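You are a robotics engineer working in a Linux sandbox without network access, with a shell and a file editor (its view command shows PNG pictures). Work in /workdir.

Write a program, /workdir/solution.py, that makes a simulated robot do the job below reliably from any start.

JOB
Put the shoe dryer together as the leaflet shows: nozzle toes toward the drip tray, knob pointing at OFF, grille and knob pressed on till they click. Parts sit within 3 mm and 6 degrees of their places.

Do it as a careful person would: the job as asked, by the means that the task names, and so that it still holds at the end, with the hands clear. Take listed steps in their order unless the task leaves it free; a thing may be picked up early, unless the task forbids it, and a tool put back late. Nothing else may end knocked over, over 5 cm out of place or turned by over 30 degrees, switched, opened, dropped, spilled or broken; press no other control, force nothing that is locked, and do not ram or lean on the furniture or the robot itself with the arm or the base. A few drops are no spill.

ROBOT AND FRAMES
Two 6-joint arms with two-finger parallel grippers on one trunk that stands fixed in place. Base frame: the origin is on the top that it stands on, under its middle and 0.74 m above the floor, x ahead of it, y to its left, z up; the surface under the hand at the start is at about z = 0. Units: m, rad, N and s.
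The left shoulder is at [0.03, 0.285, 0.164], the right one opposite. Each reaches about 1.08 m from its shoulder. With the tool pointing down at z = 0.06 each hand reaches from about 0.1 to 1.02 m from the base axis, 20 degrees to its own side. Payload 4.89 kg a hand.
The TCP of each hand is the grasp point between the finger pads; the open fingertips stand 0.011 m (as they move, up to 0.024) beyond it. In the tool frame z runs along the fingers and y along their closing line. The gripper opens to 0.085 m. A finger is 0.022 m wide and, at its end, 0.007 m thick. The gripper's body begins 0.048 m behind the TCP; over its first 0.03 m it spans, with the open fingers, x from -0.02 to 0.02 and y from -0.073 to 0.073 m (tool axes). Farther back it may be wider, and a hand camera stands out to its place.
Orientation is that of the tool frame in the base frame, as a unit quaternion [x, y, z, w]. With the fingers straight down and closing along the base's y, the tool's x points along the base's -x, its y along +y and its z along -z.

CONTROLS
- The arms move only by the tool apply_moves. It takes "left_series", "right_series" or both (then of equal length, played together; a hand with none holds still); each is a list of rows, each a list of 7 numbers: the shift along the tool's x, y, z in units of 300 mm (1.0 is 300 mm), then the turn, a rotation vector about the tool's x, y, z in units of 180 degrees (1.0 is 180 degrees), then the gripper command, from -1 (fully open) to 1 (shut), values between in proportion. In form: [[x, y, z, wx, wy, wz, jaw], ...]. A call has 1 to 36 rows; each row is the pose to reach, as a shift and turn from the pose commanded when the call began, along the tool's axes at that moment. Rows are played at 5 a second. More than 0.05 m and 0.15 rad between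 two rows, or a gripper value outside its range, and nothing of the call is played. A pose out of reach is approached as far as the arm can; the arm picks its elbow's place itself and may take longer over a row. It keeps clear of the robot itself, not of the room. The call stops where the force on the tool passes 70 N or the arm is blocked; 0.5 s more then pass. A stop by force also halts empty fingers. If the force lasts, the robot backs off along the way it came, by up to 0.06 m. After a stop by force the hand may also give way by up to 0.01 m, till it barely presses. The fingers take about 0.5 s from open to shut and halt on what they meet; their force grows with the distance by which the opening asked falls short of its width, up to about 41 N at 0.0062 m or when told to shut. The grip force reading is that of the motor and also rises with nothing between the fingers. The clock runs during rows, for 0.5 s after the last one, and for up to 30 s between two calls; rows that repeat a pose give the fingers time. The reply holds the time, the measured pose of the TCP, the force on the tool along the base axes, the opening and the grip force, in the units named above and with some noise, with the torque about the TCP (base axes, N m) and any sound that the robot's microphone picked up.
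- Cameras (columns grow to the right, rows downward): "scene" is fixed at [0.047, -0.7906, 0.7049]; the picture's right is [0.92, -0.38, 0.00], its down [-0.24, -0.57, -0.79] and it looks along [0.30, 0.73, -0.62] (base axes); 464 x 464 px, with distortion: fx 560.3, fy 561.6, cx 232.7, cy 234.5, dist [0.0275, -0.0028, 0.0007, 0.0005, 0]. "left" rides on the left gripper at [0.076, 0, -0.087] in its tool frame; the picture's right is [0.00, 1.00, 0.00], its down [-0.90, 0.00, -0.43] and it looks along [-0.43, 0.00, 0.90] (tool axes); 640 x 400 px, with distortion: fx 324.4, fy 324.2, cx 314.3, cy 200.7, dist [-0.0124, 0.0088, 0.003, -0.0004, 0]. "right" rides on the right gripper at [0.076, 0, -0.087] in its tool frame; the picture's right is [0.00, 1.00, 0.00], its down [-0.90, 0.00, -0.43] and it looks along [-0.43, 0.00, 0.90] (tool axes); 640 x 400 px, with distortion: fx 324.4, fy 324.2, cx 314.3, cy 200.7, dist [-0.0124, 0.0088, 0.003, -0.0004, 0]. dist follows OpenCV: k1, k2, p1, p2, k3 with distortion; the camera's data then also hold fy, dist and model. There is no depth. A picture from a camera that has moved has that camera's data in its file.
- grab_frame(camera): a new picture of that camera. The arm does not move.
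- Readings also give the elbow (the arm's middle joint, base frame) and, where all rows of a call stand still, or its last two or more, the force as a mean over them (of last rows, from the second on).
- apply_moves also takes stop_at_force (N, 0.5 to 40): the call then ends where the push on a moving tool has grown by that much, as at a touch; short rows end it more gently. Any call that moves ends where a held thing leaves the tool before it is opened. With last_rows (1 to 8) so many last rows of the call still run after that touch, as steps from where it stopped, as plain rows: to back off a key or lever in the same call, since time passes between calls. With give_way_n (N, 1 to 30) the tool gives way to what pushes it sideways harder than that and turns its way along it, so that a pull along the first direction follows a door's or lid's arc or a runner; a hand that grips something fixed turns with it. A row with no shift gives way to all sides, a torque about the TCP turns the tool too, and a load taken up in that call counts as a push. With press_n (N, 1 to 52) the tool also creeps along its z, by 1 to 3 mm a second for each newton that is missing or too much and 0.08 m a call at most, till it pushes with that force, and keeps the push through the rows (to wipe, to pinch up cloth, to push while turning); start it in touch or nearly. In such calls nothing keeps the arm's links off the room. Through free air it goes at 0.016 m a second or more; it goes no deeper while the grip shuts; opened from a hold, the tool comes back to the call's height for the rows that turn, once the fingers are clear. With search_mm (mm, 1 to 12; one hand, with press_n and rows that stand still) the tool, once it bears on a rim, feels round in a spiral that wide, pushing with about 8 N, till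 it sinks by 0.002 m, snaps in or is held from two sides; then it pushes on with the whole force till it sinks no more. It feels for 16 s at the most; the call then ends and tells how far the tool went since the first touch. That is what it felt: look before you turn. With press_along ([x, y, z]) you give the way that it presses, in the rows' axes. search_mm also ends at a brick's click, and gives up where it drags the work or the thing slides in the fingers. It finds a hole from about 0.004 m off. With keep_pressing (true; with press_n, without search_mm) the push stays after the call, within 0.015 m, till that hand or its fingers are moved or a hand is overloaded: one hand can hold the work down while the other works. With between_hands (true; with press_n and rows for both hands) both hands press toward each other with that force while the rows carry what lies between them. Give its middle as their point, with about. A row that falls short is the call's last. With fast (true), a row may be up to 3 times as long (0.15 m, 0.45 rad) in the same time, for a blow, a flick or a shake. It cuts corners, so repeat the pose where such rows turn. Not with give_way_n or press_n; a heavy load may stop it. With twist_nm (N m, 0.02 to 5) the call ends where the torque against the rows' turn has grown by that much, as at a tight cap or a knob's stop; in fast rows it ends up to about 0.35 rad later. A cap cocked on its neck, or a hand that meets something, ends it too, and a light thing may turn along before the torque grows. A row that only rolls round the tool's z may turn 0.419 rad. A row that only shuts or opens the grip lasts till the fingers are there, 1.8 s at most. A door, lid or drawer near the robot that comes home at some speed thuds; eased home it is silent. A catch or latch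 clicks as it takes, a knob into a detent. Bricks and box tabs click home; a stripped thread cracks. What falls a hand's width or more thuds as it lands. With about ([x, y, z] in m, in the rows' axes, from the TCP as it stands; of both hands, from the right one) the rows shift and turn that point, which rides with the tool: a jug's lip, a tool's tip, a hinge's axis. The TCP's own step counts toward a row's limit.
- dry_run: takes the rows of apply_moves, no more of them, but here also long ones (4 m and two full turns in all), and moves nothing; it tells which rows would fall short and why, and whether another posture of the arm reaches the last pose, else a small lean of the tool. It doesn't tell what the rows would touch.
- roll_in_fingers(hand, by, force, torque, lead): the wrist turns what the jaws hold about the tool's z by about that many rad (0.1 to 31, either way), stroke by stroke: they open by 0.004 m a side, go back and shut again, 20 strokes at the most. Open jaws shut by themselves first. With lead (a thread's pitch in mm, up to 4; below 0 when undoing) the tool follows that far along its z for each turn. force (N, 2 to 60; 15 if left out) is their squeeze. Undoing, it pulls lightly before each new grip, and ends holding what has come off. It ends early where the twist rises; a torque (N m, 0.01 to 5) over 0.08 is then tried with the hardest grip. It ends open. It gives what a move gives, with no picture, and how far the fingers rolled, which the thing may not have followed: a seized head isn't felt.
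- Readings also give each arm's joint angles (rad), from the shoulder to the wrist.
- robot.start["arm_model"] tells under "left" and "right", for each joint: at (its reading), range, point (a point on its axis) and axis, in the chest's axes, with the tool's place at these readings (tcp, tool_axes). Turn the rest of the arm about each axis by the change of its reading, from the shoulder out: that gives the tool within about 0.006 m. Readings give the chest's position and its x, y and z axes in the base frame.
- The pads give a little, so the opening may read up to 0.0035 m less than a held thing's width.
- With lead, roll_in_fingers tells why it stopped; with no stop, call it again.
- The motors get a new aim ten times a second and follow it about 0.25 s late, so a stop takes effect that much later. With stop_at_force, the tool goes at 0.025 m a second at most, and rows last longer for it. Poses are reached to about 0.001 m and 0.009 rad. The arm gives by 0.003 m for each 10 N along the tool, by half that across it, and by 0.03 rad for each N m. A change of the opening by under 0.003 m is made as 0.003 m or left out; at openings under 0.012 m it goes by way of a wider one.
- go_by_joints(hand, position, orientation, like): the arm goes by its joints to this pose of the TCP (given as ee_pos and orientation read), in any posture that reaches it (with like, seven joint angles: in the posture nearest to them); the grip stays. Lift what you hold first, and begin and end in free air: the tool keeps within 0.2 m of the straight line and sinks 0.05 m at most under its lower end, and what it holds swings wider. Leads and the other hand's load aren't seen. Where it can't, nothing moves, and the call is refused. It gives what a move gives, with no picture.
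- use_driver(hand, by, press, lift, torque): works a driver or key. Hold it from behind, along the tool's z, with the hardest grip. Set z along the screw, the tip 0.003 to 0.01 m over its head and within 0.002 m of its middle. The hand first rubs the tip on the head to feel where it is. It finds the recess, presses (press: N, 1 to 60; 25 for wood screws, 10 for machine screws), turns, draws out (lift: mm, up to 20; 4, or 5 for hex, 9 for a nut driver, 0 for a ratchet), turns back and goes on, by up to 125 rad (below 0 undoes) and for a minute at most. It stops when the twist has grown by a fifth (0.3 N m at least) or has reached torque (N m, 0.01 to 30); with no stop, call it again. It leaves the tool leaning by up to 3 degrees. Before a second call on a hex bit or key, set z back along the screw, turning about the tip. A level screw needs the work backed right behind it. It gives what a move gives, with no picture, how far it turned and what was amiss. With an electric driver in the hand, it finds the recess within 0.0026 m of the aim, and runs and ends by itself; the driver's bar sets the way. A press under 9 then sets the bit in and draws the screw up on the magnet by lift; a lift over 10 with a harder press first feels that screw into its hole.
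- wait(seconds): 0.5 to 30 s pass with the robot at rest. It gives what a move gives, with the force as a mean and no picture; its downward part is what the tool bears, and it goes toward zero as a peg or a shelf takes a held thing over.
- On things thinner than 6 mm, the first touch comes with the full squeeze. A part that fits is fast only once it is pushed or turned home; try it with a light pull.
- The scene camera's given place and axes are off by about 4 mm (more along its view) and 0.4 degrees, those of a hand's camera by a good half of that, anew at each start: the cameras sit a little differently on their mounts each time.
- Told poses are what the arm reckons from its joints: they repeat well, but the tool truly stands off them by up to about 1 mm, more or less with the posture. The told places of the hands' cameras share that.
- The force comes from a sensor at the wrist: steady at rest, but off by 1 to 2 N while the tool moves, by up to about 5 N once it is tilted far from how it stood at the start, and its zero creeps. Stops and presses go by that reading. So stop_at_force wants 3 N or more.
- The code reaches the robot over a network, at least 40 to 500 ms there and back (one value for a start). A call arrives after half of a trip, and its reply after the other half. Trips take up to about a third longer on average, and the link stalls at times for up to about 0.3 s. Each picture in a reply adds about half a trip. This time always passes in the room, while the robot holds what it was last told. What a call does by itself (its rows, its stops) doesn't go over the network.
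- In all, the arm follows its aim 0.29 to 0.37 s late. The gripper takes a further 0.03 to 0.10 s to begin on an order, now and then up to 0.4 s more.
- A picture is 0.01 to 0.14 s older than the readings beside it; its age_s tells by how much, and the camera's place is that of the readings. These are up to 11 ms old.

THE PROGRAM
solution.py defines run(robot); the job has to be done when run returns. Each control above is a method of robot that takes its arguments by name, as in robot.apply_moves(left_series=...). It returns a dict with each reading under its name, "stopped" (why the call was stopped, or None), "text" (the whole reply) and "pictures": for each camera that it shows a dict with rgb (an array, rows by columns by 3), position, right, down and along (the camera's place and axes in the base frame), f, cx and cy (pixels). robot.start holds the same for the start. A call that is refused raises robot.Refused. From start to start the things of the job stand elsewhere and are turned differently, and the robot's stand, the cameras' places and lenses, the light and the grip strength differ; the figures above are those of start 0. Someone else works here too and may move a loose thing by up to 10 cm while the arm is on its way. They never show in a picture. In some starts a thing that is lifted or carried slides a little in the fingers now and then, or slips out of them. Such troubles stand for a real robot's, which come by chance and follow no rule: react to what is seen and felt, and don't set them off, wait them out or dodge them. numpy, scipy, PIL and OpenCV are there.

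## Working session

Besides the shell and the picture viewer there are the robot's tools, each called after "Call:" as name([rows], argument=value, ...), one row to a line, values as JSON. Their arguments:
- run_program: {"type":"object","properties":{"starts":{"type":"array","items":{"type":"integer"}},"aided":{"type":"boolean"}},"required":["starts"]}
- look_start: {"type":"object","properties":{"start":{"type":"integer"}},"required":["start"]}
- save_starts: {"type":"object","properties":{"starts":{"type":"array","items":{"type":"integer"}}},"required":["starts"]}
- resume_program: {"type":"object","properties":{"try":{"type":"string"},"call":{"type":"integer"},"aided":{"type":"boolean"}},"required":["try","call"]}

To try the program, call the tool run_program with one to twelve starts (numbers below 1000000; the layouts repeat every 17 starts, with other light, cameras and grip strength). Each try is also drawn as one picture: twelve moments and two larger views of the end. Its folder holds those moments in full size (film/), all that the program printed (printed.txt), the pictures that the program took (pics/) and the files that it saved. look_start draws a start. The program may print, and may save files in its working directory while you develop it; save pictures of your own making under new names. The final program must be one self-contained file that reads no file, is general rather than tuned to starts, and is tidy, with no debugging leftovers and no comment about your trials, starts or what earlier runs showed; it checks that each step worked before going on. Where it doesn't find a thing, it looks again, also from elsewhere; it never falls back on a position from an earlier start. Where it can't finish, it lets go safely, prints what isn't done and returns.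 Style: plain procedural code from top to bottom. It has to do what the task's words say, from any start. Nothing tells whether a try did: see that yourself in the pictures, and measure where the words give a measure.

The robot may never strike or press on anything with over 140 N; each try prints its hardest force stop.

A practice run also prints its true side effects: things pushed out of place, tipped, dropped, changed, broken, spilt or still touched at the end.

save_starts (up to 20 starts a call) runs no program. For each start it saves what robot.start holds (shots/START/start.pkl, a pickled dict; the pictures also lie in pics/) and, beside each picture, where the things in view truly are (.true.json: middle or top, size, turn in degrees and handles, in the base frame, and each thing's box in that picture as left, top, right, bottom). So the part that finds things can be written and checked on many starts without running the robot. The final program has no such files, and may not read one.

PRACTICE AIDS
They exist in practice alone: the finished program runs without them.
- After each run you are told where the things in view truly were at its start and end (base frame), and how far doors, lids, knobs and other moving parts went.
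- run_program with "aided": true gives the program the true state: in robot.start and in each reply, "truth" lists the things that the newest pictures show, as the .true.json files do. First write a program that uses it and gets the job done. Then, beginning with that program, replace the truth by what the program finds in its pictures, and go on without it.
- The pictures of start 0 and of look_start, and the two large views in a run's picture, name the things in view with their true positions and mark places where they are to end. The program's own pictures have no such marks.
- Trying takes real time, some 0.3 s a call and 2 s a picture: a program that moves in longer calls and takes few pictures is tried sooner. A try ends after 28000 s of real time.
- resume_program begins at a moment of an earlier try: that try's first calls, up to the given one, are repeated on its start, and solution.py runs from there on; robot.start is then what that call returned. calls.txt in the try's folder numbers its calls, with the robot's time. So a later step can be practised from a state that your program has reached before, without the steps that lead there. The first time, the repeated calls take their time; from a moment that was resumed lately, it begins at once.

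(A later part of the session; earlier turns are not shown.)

```bash
cd /workdir; cat dev/p6_look.py dev/p7_job.py
```

```text
# ---------------------------------------------------------------- getting about

def route(hand, goal, other_arm):
    blocks, load = obstacles() + [CLUTTER], load_balls(hand)
    return find_path(hand, model_joints(hand), goal, lambda joints: clearance(hand, joints, blocks, opening_now(hand), load, other_arm))


def park(hand):
    """Takes the arm to the first waiting posture that it can get to."""
    for joints, _ in parks_for(hand):
        path = route(hand, joints, whole_arm(OTHER[hand]))
        if path:
            follow(hand, path)
            state["parked"].add(hand)
            return


def can_sink(hand, down):
    """Asks the robot whether the tool can go straight down by so much; if not, that pose is left out from now on."""
    tool = tool_now(hand)
    rows = rows_for(hand, [shift(z=-depth) @ tool for depth in np.linspace(0, down, 9)], tool)
    if "fall short" in state["robot"].dry_run(**{hand + "_series": rows})["text"]:
        state["balks"][hand].append(shift(z=-down) @ tool)
        return False
    return True


def go(hand, tool, down=0.0, insist=True, fetching=None):
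    """Brings the tool to a pose from which it can go straight down by so much; the other arm makes way.

    Tells whether there was a way. Unless it is to insist, it gives up where the other arm would have to dodge.
    fetching holds the balls, in the tool frame, of a part that the hand is to lift from down there.
    """
    other, column = OTHER[hand], column_joints(hand, tool, np.linspace(0, -down, 4))[0]
    load = load_balls(hand)
    if np.isnan(column).any() or clearance(hand, column[0], obstacles() + [CLUTTER], opening_now(hand), load)[0] < 0:
        return False
    load = fetching if load is None else load
    if load is not None:
        load = np.array([np.c_[carry(pose, load[:, :3]), load[:, 3]] for pose in arm_shape(hand, column)[0]])
    for _ in range(2):
        choices = [(None, whole_arm(other))] * (other in state["parked"]) + parks_for(other)[:None if insist else 1]
        gaps = [min(arm_gap(hand, column, balls, load).min(), 0.02) for _, balls in choices]
        for k in np.argsort(-np.array(gaps), kind="stable")[:4]:
            joints, balls = choices[k]
            dodge = gaps[k] > 0.002 and (joints is None or route(other, joints, whole_arm(hand)))
            path = dodge and route(hand, column[0], balls)
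            if path:
                if joints is not None:
                    follow(other, dodge)
                state["parked"] = {other}
                follow(hand, path)
                return not down or can_sink(hand, down)
        if not insist or max(gaps, default=0) <= 0.002:
            break
        park(hand)
    return False


def rise_clear(hand):
    """Lifts the hand straight up until it and its load are clear of the things below."""
    tool, load = tool_now(hand), load_balls(hand)
    heights = np.arange(0, 0.2, 0.02)
    room = clearance(hand, column_joints(hand, tool, heights)[0], obstacles() + [CLUTTER], opening_now(hand), load)
    height = heights[np.argmax(np.minimum(room, 0.012))]
    if height:
        glide(hand, shift(z=height) @ tool, 0.01, stop_at_force=12)


# ---------------------------------------------------------------- looking

COUNTS = {"tray": 1, "nozzle": 2, "wheel": 1, "filter": 1, "grille": 1, "tube": 4, "knob": 1}

# Places of the left camera, where it looks and the hand's heading; the right camera takes their mirror images.
SURVEYS = [
    [((0.42, 0.3, 0.46), (0.42, 0.37), 0), ((0.45, 0.08, 0.46), (0.47, 0.05), 0), ((0.24, 0.04, 0.42), (0.16, 0.06), 0),
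     ((0.26, 0.16, 0.4), (0.13, 0.26), -30), ((0.32, 0.27, 0.44), (0.25, 0.42), 0), ((0.32, 0.52, 0.44), (0.25, 0.5), 0)],
    [((0.5, 0.3, 0.42), (0.6, 0.38), 0), ((0.36, 0.2, 0.4), (0.42, 0.12), 40), ((0.3, -0.1, 0.4), (0.3, -0.2), 0),
     ((0.14, -0.14, 0.4), (0.03, -0.2), 20), ((0.3, -0.3, 0.4), (0.16, -0.45), 30), ((0.38, 0.35, 0.38), (0.36, 0.5), -20)]]


def look(hand, eye, target, yaw, insist=False):
    """A view from the eye toward the target, or None where the arm can't get there."""
    along = unit(np.subtract(target, eye))
    for heading_now in np.radians(yaw + np.array([0, 25, -25])):
        camera = shift(*eye)
        right = unit(np.cross([np.cos(heading_now), np.sin(heading_now), 0], along))
        camera[:3, :3] = np.c_[right, np.cross(along, right), along]
        if go(hand, camera @ inverse(state["told mount"][hand]), insist=insist):
            return take_view(hand)
    return None


def survey(places):
    views = [look(hand, eye * MIRROR[hand], np.r_[target, 0] * MIRROR[hand], yaw * MIRROR[hand][1])
             for hand in HANDS for eye, target, yaw in places]
    return [view for view in views if view]


def look_around(hands, point, distance, ways, enough):
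    """Views of a point from several of the ways (heading, slant), each by the first hand that gets there."""
    views = []
    for yaw, slant in ways:
        ahead = np.array([np.cos(np.radians(yaw)), np.sin(np.radians(yaw)), 0])
        eye = point + distance * (UP * np.cos(np.radians(slant)) - ahead * np.sin(np.radians(slant)))
        for hand in hands if len(views) < enough else ():
            view = look(hand, eye, point + 0.02 * ahead, yaw)
            if view:
                views.append(view)
                break
    return views


def move_body(pose):
    """Takes note of the body's pose; the parts that sit in it go along."""
    for thing in state["things"]:
        if thing.get("seat") is not None:
            thing["pose"] = pose @ inverse(state["body"]["pose"]) @ thing["pose"]
    state["body"]["pose"] = pose


def recheck(views, *skipped):
    """Looks whether the things that the views show still stand where they did. Those that don't are lost."""
    for thing in things_but(*skipped):
        if thing.get("seat") is None:
            fit = fit_thing(views, thing["kind"], thing["pose"], things_but(thing), (7, 4, 3))
            if fit["seen"] > 0.6 and fit["worth"] < 0.4:
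                lose(thing)
            elif fit["seen"] > 0.6 and fit["worth"] > 0.75 and thing is not state["body"]:
                thing["pose"] = fit["pose"]


def lose(thing):
    """Takes note that a thing is no longer where it was, and has to be looked for there."""
    state["lost"].append(middle(thing))
    if thing["pose"][2, 3] > 0.03 and np.linalg.norm(middle(thing)[:2] - state["body"]["pose"][:2, 3]) < 0.25:
        state["doubt"] = True
    if thing["kind"] in COUNTS:
        state["things"] = [other for other in state["things"] if other is not thing]
    else:
        thing["lost"] = True


def missing():
    kinds = [thing["kind"] for thing in state["things"] if not thing.get("lost")]
    return [kind for kind, count in {"body": 1, "leaflet": 1, **COUNTS}.items() for _ in range(count - kinds.count(kind))]


def find_large(views, least):
    """Looks in the views for the body and the leaflet, if they are missing."""
    for kind in ("body", "leaflet"):
        if kind in missing() and (kind == "body" or "body" not in missing()):
            if kind == "body":
                found = detect(views, colour_votes(views, []), "body", 1, [], least)
            else:
                found = detect_leaflet(views, state["body"], least)
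            if found and kind not in state:
                state[kind] = found[0]
                state["things"].append(found[0])
            elif found:
                if kind == "body":
                    move_body(found[0]["pose"])
                state[kind].update(pose=found[0]["pose"], lost=False)


def find_parts(views, least):
    """Looks in the views for the parts that are missing."""
    kinds = [kind for kind in COUNTS if kind in missing()]
    votes = colour_votes(views, things_but()) if kinds else None
    for kind in kinds:
        bar = least + 0.08 * (KINDS[kind][0] == "dark") - 0.05 * (kind == "filter")
        state["things"] += detect(views, votes, kind, missing().count(kind), things_but(), bar)


def explore():
    """Finds the table's edges and all things on it, and calibrates both hand cameras on the way."""
    for hand in HANDS:
        make_view(hand, state["reading"]["pictures"][hand])
    reach = np.max([(balls[:, :2] + balls[:, 3:]).max(0) for balls in map(whole_arm, HANDS)], 0)
    state.update({"far wall": max(0.69, reach[0] + 0.012), "left wall": max(0.54, reach[1] + 0.012), "right edge": 0.66})
    for hand in HANDS:
        tool = tool_now(hand)
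        glide(hand, shift(z=max(0.34 - tool[2, 3], 0)) @ tool)
    views = []
    for places in SURVEYS:
        if "leaflet" not in state:
            views += survey(places)
            measure_table(views, [])
            find_large(views, 0.4)
    if "body" not in state:
        raise Trouble("the dryer body was not found")
    if "leaflet" in state:
        state["unknown"] = []
    body = state["body"]
    for hand in HANDS:
        views += look_around([hand], body["pose"][:3, 3] + 0.06 * UP, 0.26, ((0, 0), (90, 15), (180, 25), (-90, 15)), 4)
        pose, agreement = calibrate(hand, [view for view in views if view["hand"] == hand], body["pose"], things_but(body))
        if agreement < 0.8:
            print(f"the {hand} camera's views of the body agree poorly")
        body["pose"] = pose
        state["calibrated"].add(hand)
    recheck(views)
    measure_table(views, things_but())
    find_parts(views, 0.6)
    recheck(views)
    if missing():
        views += survey(SURVEYS[1])
        find_parts(views, 0.52)

# ---------------------------------------------------------------- handling parts

# The seats in the leaflet's order: the kind of part, its place in the body's frame, how far above
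# that place it enters, and the number of the seat whose part carries it.
SEATS = [("filter", (-0.07, 0, 0.022), 0.038, None), ("wheel", (0, 0, 0.022), 0.038, None),
         ("knob", (0.07, -0.01, 0.06), 0.011, None), ("grille", (0, 0, 0.054), 0.007, None),
         ("tray", (0, -0.09, 0.014), 0.011, None),
         ("tube", (0.12, 0, 0.06), 0.02, None), ("tube", (-0.12, 0, 0.06), 0.02, None),
         ("tube", (0.12, 0, 0.135), 0.02, 5), ("tube", (-0.12, 0, 0.135), 0.02, 6),
         ("nozzle", (0.12, 0, 0.21), 0.02, 7), ("nozzle", (-0.12, 0, 0.21), 0.02, 8)]
CLICKING = ("knob", "grille")


def part_in(number):
    return next((thing for thing in state["things"] if thing.get("seat") == number), None)


def next_seat():
    return next((number for number in range(len(SEATS)) if not part_in(number)), len(SEATS))


def seat_pose(number):
    """Where the part of this seat belongs: in the body, or on the tube that carries it."""
    _, place, _, carrier = SEATS[number]
    pose = state["body"]["pose"] @ shift(*place)
    if carrier is not None and part_in(carrier):
        pose[:2, 3] = carry(part_in(carrier)["pose"], [0, 0, 0.075])[:2]
    return pose


def nearest_alike(kind, seat, pose):
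    """The seat, turned into that one of its equal poses which lies nearest to the given pose."""
    angle = heading(inverse(seat) @ pose)
    period = 360 if kind == "knob" else KINDS[kind][1]
    return seat @ turn("z", period * round(angle / period) if period else angle)


def foot(kind, pose):
    """The corners of a part's underside."""
    _, _, half_x, half_y, *_ = BULK[kind][0]
    return carry(pose, ring(half_x, half_y, 0) if KINDS[kind][1] else circle(half_x, 0, facets=4))


def held_pose(hand):
    return tool_now(hand) @ state["held"][hand]["in hand"]


def check_hold(hand):
    """Raises Trouble, with the part noted as lost, if it is no longer between the fingers."""
    part = state["held"].get(hand)
    if part and not max(part["width"] - 0.006, 0.0012) < opening_now(hand) < part["width"] + 0.008:
        part["pose"] = held_pose(hand)
        del state["held"][hand]
        lose(part)
        raise Trouble(f"the {part['kind']} is not in the fingers")


def note_grip(hand):
    """Measures where the part sits in the fingers while it still stands, and keeps that view to compare with."""
    part = state["held"][hand]
    view = dict(take_view(hand), tool=np.eye(4), load=[])
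    fit = fit_model([view], MODELS[part["kind"]], part["in hand"], (0.0001, 0.0001, 1e-6, 0.0005, 1e-6, 0.001))
    loose = fit_model([view], MODELS[part["kind"]], part["in hand"], (0.003, 0.0001, 1e-6, 1e-6, 1e-6, 0.001), (), (24, 12, 5, 3))
    if loose["support"] > fit["support"] + 0.3 and abs(loose["pose"][0, 3] - fit["pose"][0, 3]) > 0.003:
        fit = loose
    part["in hand"] = aim_pointer([view], fit["pose"], ()) if part["kind"] == "knob" and is_upright(part["pose"]) else fit["pose"]
    part["as gripped"] = part["in hand"], view


def take(part, plan):
    """Goes over the part, looks at it once more, grips it and lifts it."""
    hand, kind = plan["hand"], part["kind"]
    set_jaws(hand, plan["opening"])
    if not go(hand, shift(z=RISE) @ part["pose"] @ plan["tool"], RISE, fetching=part_balls(kind, inverse(plan["tool"]))):
        raise Trouble(f"no way to the {kind}")
    view = take_view(hand)
    recheck([view], part)
    on_table = part["pose"][2, 3] < 0.008 or not is_upright(part["pose"])
    fit = fit_thing([view], kind, part["pose"], things_but(part), spread=None if on_table else (0.002, 0.002, 0.0002, 0.005, 0.005, 0.03))
    if fit["seen"] > 0.3 and fit["support"] < 0.5:
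        lose(part)
        raise Trouble(f"the {kind} is not where it was")
    if fit["seen"] > 0.3:
        moved = np.linalg.norm(foot(kind, fit["pose"]) - foot(kind, part["pose"]), axis=1).max()
        part["pose"] = fit["pose"]
        if moved > 0.007:
            raise Trouble(f"the {kind} has moved")
    if state["lost"]:
        raise Trouble("something has been moved")
    tool = part["pose"] @ plan["tool"]
    glide(hand, shift(z=RISE - 0.015) @ tool)
    if glide(hand, shift(z=0.004) @ tool, 0.005, stop_at_force=6) or glide(hand, tool, 0.002, stop_at_force=6):
        lose(part)
        raise Trouble(f"the fingers met something on their way down to the {kind}")
    set_jaws(hand, 0)
    hold = inverse(tool_now(hand)) @ part["pose"]
    part.update({"in hand": shift(y=(inverse(plan["tool"])[1, 3] - hold[1, 3])) @ hold, "width": plan["width"], "seat": None})
    state["held"][hand] = part
    check_hold(hand)
    note_grip(hand)
    start = tool_now(hand)
    stopped = glide(hand, shift(z=0.04 if not on_table else 0.012) @ start, 0.004, stop_at_force=12)
    check_hold(hand)
    if stopped:
        raise Trouble(f"the {kind} does not come up")
    glide(hand, shift(z=RISE) @ start, 0.025)
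    check_hold(hand)


def let_go(hand):
    """Opens the fingers a little and lifts the hand clear."""
    part = state["held"][hand]
    part["pose"] = held_pose(hand)
    del state["held"][hand], part["as gripped"]
    set_jaws(hand, min(part["width"] + 0.012, FULL_OPEN))
    start = tool_now(hand)
    play(hand, [shift(z=height) @ start for height in (0.003, 0.008, 0.015, 0.025, 0.04, 0.065, 0.095, RISE, RISE)])


def slip_in_view(part, view):
    """The pose in the fingers at which the edges that the part had at the grip best meet those in this view.
< truncated lines 332-378 >
...ELS["body"], body["pose"], (0.0002, 0.0002, 1e-6, 1e-6, 1e-6, 0.0005), things_but(body), (8, 5, 3))
    loose = fit_model(views, MODELS["body"], body["pose"], STANDING, things_but(body), (16, 10, 5, 3))
    if loose["support"] > fit["support"] + (0.14 if fit["support"] > 0.7 else 0.02):
        fit = loose
    if fit["support"] < 0.55:
        lose(body)
        raise Trouble("the dryer body is not where it was")
    move_body(fit["pose"])


def fit_seated(views, part):
    """Fits a part where it belongs in its seat, but for the play that it has there."""
    seat = nearest_alike(part["kind"], state["body"]["pose"] @ shift(*SEATS[part["seat"]][1]), part["pose"])
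    return fit_model(views, MODELS[part["kind"]], seat, (0.0001, 0.0001, 1e-6, 1e-6, 1e-6, 0.002), things_but(part), (7, 4, 3))


def sight(hand, number):
    """Looks at the held part, the body and the tube that carries the seat; gives the seat's pose."""
    kind, _, _, carrier = SEATS[number]
    view = take_view(hand)
    measure_held(hand, view)
    measure_body([view])
    if carrier is not None:
        part_in(carrier)["pose"] = fit_seated([view], part_in(carrier))["pose"]
    return nearest_alike(kind, seat_pose(number), held_pose(hand))


def hold_at(hand, goal):
    """Brings the held part straight to a pose."""
    part = state["held"][hand]
    stopped = glide(hand, goal @ inverse(part["in hand"]), 0.012)
    check_hold(hand)
    if stopped:
        raise Trouble(f"the {part['kind']} met something: {stopped}")


def wrench_now(hand):
    reading = state["reading"]
    return np.r_[reading.get(hand + "_mean force", reading[hand + "_ft_force"]), reading[hand + "_ft_torque"]]


def press(hand, force, rows, **options):
    """Presses the held part straight down; tells whether it clicked."""
    tool = tool_now(hand)
    play(hand, [tool] * rows, press_n=force, press_along=[float(x) for x in -tool[2, :3]], **options)
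    check_hold(hand)
    return any(sound in str(state["reading"].get("heard")) for sound in ("snap", "click"))


def way_off_rim(hand, load):
    """A small level shift that takes the held part off the rim that it bears on with this load.

    A chamfer shows the way by its push. The tray's rim is flat, but the torque tells which end or side bears on it.
    """
    if state["held"][hand]["kind"] != "tray":
        return 0.0008 * unit(load[:2]) * (np.linalg.norm(load[:2]) > 1.0)
    touch = tool_now(hand)[:3, 3] + np.array([-load[4], load[3], 0]) / load[2]
    touch = carry(inverse(held_pose(hand)), touch)[:2]
    return held_pose(hand)[:2, :2] @ (np.sign(touch) * [-0.0012, -0.0007] * (np.abs(touch) > [0.06, 0.008]))


def feel_in(hand, seat, entry):
    """Lowers the held part into its seat, peck by peck if it meets the rim, and pushes it home; tells whether it is."""
    kind = state["held"][hand]["kind"]
    hanging, load, slack = wrench_now(hand), np.zeros(6), 0.0035 if kind in CLICKING else 0.0025

    def heights():
        return foot(kind, held_pose(hand))[:, 2] - seat[2, 3]

    for last_resort in [False] * 4 + [True, False]:
        if load[2] > 2 and heights().min() < entry - 0.005 and kind != "tray":
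            clicked = press(hand, 12, 4)
        elif load[2] > 2 and last_resort:
            clicked = press(hand, 10, 4, search_mm=4)
        else:
            if load[2] > 2:
                aside, tool = way_off_rim(hand, load), tool_now(hand)
                if not aside.any():
                    continue
                play(hand, [shift(z=0.004) @ tool] + [shift(*aside, 0.004) @ tool] * 2)
            glide(hand, shift(z=-max(heights().mean() + 0.002, 0.002)) @ tool_now(hand), 0.002, stop_at_force=3.5)
            clicked = press(hand, 6, 4)
        load = wrench_now(hand) - hanging
        if kind == "tray":
            measure_held(hand, take_view(hand))
        if clicked or heights().mean() < slack and np.ptp(heights()) < 0.006:
            if kind in CLICKING:
                return clicked or press(hand, 26, 10) or press(hand, 36, 8)
            press(hand, 8 if kind == "tray" else 15, 5)
            if heights().mean() < -0.016 or (wrench_now(hand) - hanging)[2] < 3:
                state["doubt"] = True
                raise Trouble(f"nothing bears the {kind} in its place")
            return True
    return False


def insert(hand, number):
    """Lines the held part up over its seat by sight, and brings it home by feel."""
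    kind, _, entry, _ = SEATS[number]
    seat = sight(hand, number)
    for _ in range(3):
        hold_at(hand, shift(z=entry + 0.014) @ seat)
        seat = sight(hand, number)
        for above in (0.008, 0.003):
            hold_at(hand, shift(z=entry + above) @ seat)
        if feel_in(hand, seat, entry):
            return
        glide(hand, shift(z=seat[2, 3] + entry + 0.025 - held_pose(hand)[2, 3]) @ tool_now(hand), 0.003, stop_at_force=10)
        check_hold(hand)
        seat = sight(hand, number)
    raise Trouble(f"the {kind} does not go in")


def set_down(hand, goal):
    """Sets the held part down on the table, at about this pose."""
    part = state["held"][hand]
    if not go(hand, shift(z=RISE) @ goal @ inverse(part["in hand"]), RISE):
        raise Trouble(f"no way to set the {part['kind']} down")
    tool = goal @ inverse(part["in hand"])
    glide(hand, shift(z=RISE - 0.015) @ tool)
    if not glide(hand, shift(z=0.012) @ tool, 0.005, stop_at_force=5):
        glide(hand, shift(z=-0.022) @ tool, 0.0015, stop_at_force=3)
    check_hold(hand)
    let_go(hand)
    if goal[2, 2] > 0.85:
        goal = shift(*goal[:2, 3]) @ turn("z", heading(goal))
    part["pose"] = shift(*(part["pose"] - goal)[:2, 3]) @ goal
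    recheck([take_view(hand)])
    if state["lost"]:
        raise Trouble(f"the {part['kind']} has not stayed as it was set down")


def put_away(hand):
    """Sets the held part down wherever there is room, as near upright as the grip allows."""
    part = state["held"][hand]
    part["pose"] = held_pose(hand)
    grip = {"hand": hand, "tool": inverse(part["in hand"]), "width": part["width"], "score": 0}
    for up in KINDS[part["kind"]][2]:
        plan = plan_setting_down(part, [dict(grip, rest=rest) for rest in new_rests(part, grip, [up])], lambda pose: True)
        if plan:
            return set_down(hand, plan["goal"])
    raise Trouble(f"no room to set the {part['kind']} down")


def fit_at_seat(views, kind, number, near):
    """Fits a part in its seat, part way in, on its rim and cocked; the best fit also tells whether the part is home."""
    _, place, entry, _ = SEATS[number]
    seat = nearest_alike(kind, state["body"]["pose"] @ shift(*place), near)
    ways = [shift(z=height) for height in np.linspace(0, entry, int(entry / 0.006) + 2)]
    rise = 0.005 if kind == "tray" else 0.0025
    for axis, half in zip("yx", BULK[kind][0][2:4]):
        ways += [shift(z=rise) @ turn(axis, side * np.degrees(rise / half)) for side in (1, -1)]
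    fits = [fit_thing(views, kind, seat @ way, things_but(part_in(number)), (7, 4, 3), (0.0005, 0.0005, 0.0003, 0.005, 0.005, 0.02))
            for way in ways]
    fit = max(fits, key=lambda one: one["support"] + 0.06 * (one is fits[0]))
    error = difference(fit["pose"], seat)
    high = (foot(kind, fit["pose"])[:, 2] - seat[2, 3]).max()
    return dict(fit, home=np.linalg.norm(error[:2]) < 0.0027 and high < 0.003 and np.linalg.norm(error[3:]) < 0.08)


def is_seen_home(views, part):
    """Whether the views show the part in its seat; the wheel is known by its colour down in the well."""
    if part["kind"] != "wheel":
        fit = fit_at_seat(views, part["kind"], part["seat"], part["pose"])
        return fit["home"] and fit["seen"] > 0.25 and fit["support"] > 0.45
    seat = seat_pose(part["seat"])
    steep = [view for view in views if unit(camera_pose(view)[:3, 3] - seat[:3, 3])[2] > 0.9]
    colours, count = colours_at(steep, carry(seat, circle(0.016, 0.01)))
    return colours[:, COLOURS.index("red")] @ count > 0.4 * max(count.sum(), 8)


def misfit(views, part):
    """Looks whether a part sits right; if not, takes note of that and tells what is wrong."""
    fit = fit_at_seat(views, part["kind"], part["seat"], part["pose"])
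    if fit["seen"] > 0.15 and fit["support"] < 0.4:
        lose(part)
        return f"the {part['kind']} is not in its place"
    if fit["seen"] > 0.15 and not fit["home"]:
        part.update(pose=fit["pose"], seat=None)
        return f"the {part['kind']} does not sit right"
    return None


def find_in_seat(views):
    """Looks whether a missing part has fallen into the seat that is next in turn, or onto it."""
    number = next_seat()
    if number == len(SEATS) or SEATS[number][0] not in missing():
        return
    kind = SEATS[number][0]
    part = {"kind": kind, "pose": seat_pose(number), "seat": number, "worth": 1}
    if kind == "wheel":
        there = is_seen_home(views, part)
    else:
        fit = fit_at_seat(views, kind, number, part["pose"])
        part.update(pose=fit["pose"], seat=number if fit["home"] and kind not in CLICKING else None)
        there = fit["worth"] > 0.6
    if there:
        state["things"].append(part)


def fill_seat(number):
    """Fits a part into the seat, or moves a part so that one can be fitted."""
    kind, _, entry, _ = SEATS[number]
    seat = seat_pose(number)
    parts = [thing for thing in things_but() if thing["kind"] == kind and thing.get("seat") is None]
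    parts = [part for part in parts if np.linalg.norm(part["pose"][:2, 3] - seat[:2, 3]) < 0.02] or parts
    plans = [(plan_fitting(part, seat), part) for part in parts]
    plan, part = max((pair for pair in plans if pair[0]), key=lambda pair: pair[0]["score"], default=(None, None))
    if not plan:
        part, plan = next(filter(None, (plan_help(part, seat) for part in parts)), (None, None))
        if not plan:
            raise Trouble(f"no {kind} is within reach")
        take(part, plan)
        return set_down(plan["hand"], plan["goal"])
    take(part, plan)
    hand = plan["hand"]
    height = max(entry + 0.04, RISE - seat[2, 3])
    if not go(hand, shift(z=height) @ seat_pose(number) @ inverse(seat) @ plan["goal"] @ inverse(part["in hand"]), height):
        raise Trouble(f"no way to the seat of the {kind}")
    insert(hand, number)
    let_go(hand)
    part.update(seat=number, pose=nearest_alike(kind, seat_pose(number), part["pose"]))
    views = [take_view(hand)]
    measure_body(views)
    if not is_seen_home(views, part):
        state["doubt"] = True
        if kind == "wheel":
            lose(part)
        raise Trouble(f"the {kind} is not seen in its seat")


def inspect():
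    """Looks the dryer over from several sides; raises Trouble if a part is not as it should be."""
    body = state["body"]
    for hand in HANDS:
        set_jaws(hand, FULL_OPEN)
    top = max(middle(thing)[2] for thing in state["things"] if thing is body or thing.get("seat") is not None)
    ways = [((heading(body["pose"]) + angle + 180) % 360 - 180, 35) for angle in (90, 140, 40, -90, -140, -40, 180, 0)]
    views = look_around(HANDS, body["pose"][:3, 3] + top / 2 * UP, 0.3 + top / 3, ways, 3)
    measure_body(views)
    state["doubt"] = False
    buried = [seat[3] for number, seat in enumerate(SEATS) if part_in(number)]
    faults = [misfit(views, part_in(number)) for number, seat in enumerate(SEATS)
              if part_in(number) and number not in buried and seat[0] != "wheel"]
    if any(faults):
        raise Trouble("; ".join(filter(None, faults)))


def find_lost(hands):
    """Looks for whatever is missing: first about where it was last, then all over the table."""
    views = []
    spots = [np.r_[spot[:2], 0.03] for spot in state["lost"][-2:]]
    rounds = [lambda spot=spot: look_around(hands, spot, 0.38, ((0, 0), (90, 20), (-90, 20), (180, 20), (0, 25)), 3) for spot in spots]
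    for more, least in [(more, 0.65) for more in rounds] + [(lambda: survey(SURVEYS[0]), 0.6), (lambda: survey(SURVEYS[1]), 0.52)]:
        if missing():
            views += more()
            recheck(views)
            find_large(views, least)
            find_in_seat(views)
            find_parts(views, least)


def recover():
    """Gets the hands free and clear after trouble, finds what has been lost and settles doubts about the dryer."""
    for hand in HANDS:
        try:
            check_hold(hand)
        except Trouble as trouble:
            print(trouble)
        if hand not in state["held"] and state["jaw"][hand] > 0.99:
            set_jaws(hand, opening_now(hand) + 0.012)
        rise_clear(hand)
    if missing():
        hands = sorted(HANDS, key=lambda hand: (hand in state["held"], hand in state["parked"]))
        for hand in HANDS:
            if hand not in state["held"]:
                set_jaws(hand, FULL_OPEN)
        find_lost(hands)
    state["lost"] = []
    for hand in list(state["held"]):
        put_away(hand)
    if state["doubt"]:
        inspect()


def assemble():
    """Fills the seats in their order, then looks the whole over; goes back to whatever is not right."""
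    troubles, unsettled = np.zeros(len(SEATS) + 1), False
    while troubles.max() < 6:
        number = next_seat()
        try:
            if unsettled:
                unsettled = False
                recover()
            elif number < len(SEATS):
                troubles[number] += 0.25
                fill_seat(number)
            else:
                return inspect()
        except (Trouble, state["robot"].Refused) as trouble:
            print(trouble)
            troubles[number] += 1
            unsettled = True


def leave():
    """Lets go of whatever is held, without dropping it, and takes both hands out of the way."""
    for hand in list(state["held"]):
        try:
            put_away(hand)
        except Trouble:
            if hand in state["held"]:
                glide(hand, shift(z=-tool_now(hand)[2, 3]) @ tool_now(hand), 0.004, stop_at_force=4)
                let_go(hand)
    for hand in sorted(HANDS, key=lambda hand: hand in state["parked"]):
        rise_clear(hand)
        park(hand)


def run(robot):
    state.clear()
    state.update({"robot": robot, "reading": robot.start, "jaw": {hand: -1.0 for hand in HANDS}, "mount": {}, "told mount": {},
                  "calibrated": set(), "table tint": {}, "things": [], "held": {}, "lost": [], "doubt": False, "parked": set(),
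                  "balks": {hand: [] for hand in HANDS}, "unknown": [block(shift(0.7, 0.02), 0.27, 0.36, 0, 0.275)]})
    for stage in (explore, assemble, leave):
        try:
            if stage is not assemble or "body" in state:
                stage()
        except (Trouble, robot.Refused) as trouble:
            print(trouble)
    undone = [seat[0] for number, seat in enumerate(SEATS) if not part_in(number)]
    print("Not done: " + ", ".join(undone) if undone else "The shoe dryer is put together.")
```

```bash
cd /workdir; sed -n 118,172p dev/p7_job.py
```

```text
    play(hand, [shift(z=height) @ start for height in (0.003, 0.008, 0.015, 0.025, 0.04, 0.065, 0.095, RISE, RISE)])


def slip_in_view(part, view):
    """The pose in the fingers at which the edges that the part had at the grip best meet those in this view.

    Also gives how well they meet there, and how well at the pose that is known so far.
    """
    gripped, first_view = part["as gripped"]
    first, now = (edge_profiles(dict(first_view, image=one["image"]), NEAR_MODELS[part["kind"]], gripped, (), span)
                  for one, span in ((first_view, 3), (view, 60)))
    rows = np.arange(len(first["merit"]))
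    best = np.argmax((first["merit"] + 0.5 * first["sharp"]) / (1 + (first["offsets"] / 2) ** 2), 1)
    pad = shift(z=tip_reach(part["width"]) - 0.004)
    stir = first["slope"] @ np.array([[0, 0, 0.001, 0, 0, 0], difference(pad @ turn("y", 1) @ inverse(pad) @ gripped, gripped)]).T
    weights = np.minimum(np.linalg.norm(stir, axis=1) / 1.5, 1) ** 2 * (first["sharp"][rows, best] > 0.5)
    offsets = np.arange(-60, 60.1, 0.25)
    shown = np.array([(np.minimum(sharp / 0.5, 1)[:, None] * np.exp(-((places[:, None] - offsets) / 0.85) ** 2)).max(0)
                      for places, sharp in zip(now["offsets"], now["sharp"])])

    def agreement(poses, asides):
        points = first["local"] @ np.swapaxes(poses[:, :3, :3], 1, 2) + poses[:, None, :3, 3]
        places = ((project(first_view, points)[0] - first["pixels"]) * first["normal"]).sum(-1) + first["offsets"][rows, best]
        columns = (np.clip((places + aside * first["slope"][:, 0] + 60.125) * 4, 0, len(offsets) - 1).astype(int) for aside in asides)
        return np.array([shown[rows, column] @ weights for column in columns]) / max(weights.sum(), 1)

    asides, slides, swings = np.arange(-0.003, 0.0031, 0.00025), np.arange(-0.011, 0.021, 0.00025), np.arange(-12, 12.1, 0.5)
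    swung = np.array([pad @ turn("y", swing) @ inverse(pad) @ gripped for swing in swings])
    poses = np.array([shift(z=slide) @ swung for slide in slides])
    scores = agreement(poses.reshape(-1, 4, 4), asides).reshape(len(asides), len(slides), len(swings))
    scores -= 50 * np.abs(asides)[:, None, None] + 4 * np.abs(slides)[:, None] + 0.012 * np.abs(swings)
    aside, slide, swing = np.unravel_index(scores.argmax(), scores.shape)
    return shift(asides[aside]) @ poses[slide, swing], scores.max(), agreement(part["in hand"][None], [0])[0, 0]


def measure_held(hand, view):
    """Finds whether the part has slid or swung between the pads."""
    part = state["held"][hand]
    pose, score, score_unmoved = slip_in_view(part, view)
    if score < 0.3:
        raise Trouble(f"the {part['kind']} can't be made out in the fingers")
    if score_unmoved < 0.65 * score:
        part["in hand"] = pose
        if abs(difference(pose, part["as gripped"][0])[4]) > np.radians(6 if part["kind"] == "tray" else 3.5):
            raise Trouble(f"the {part['kind']} has swung in the fingers")
    view["load"] = [{"kind": part["kind"], "pose": view["tool"] @ part["in hand"]}]


def measure_body(views):
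    """Finds the body afresh in close views."""
    body = state["body"]
    fit = fit_model(views, MODELS["body"], body["pose"], (0.0002, 0.0002, 1e-6, 1e-6, 1e-6, 0.0005), things_but(body), (8, 5, 3))
    loose = fit_model(views, MODELS["body"], body["pose"], STANDING, things_but(body), (16, 10, 5, 3))
    if loose["support"] > fit["support"] + (0.14 if fit["support"] > 0.7 else 0.02):
        fit = loose
```

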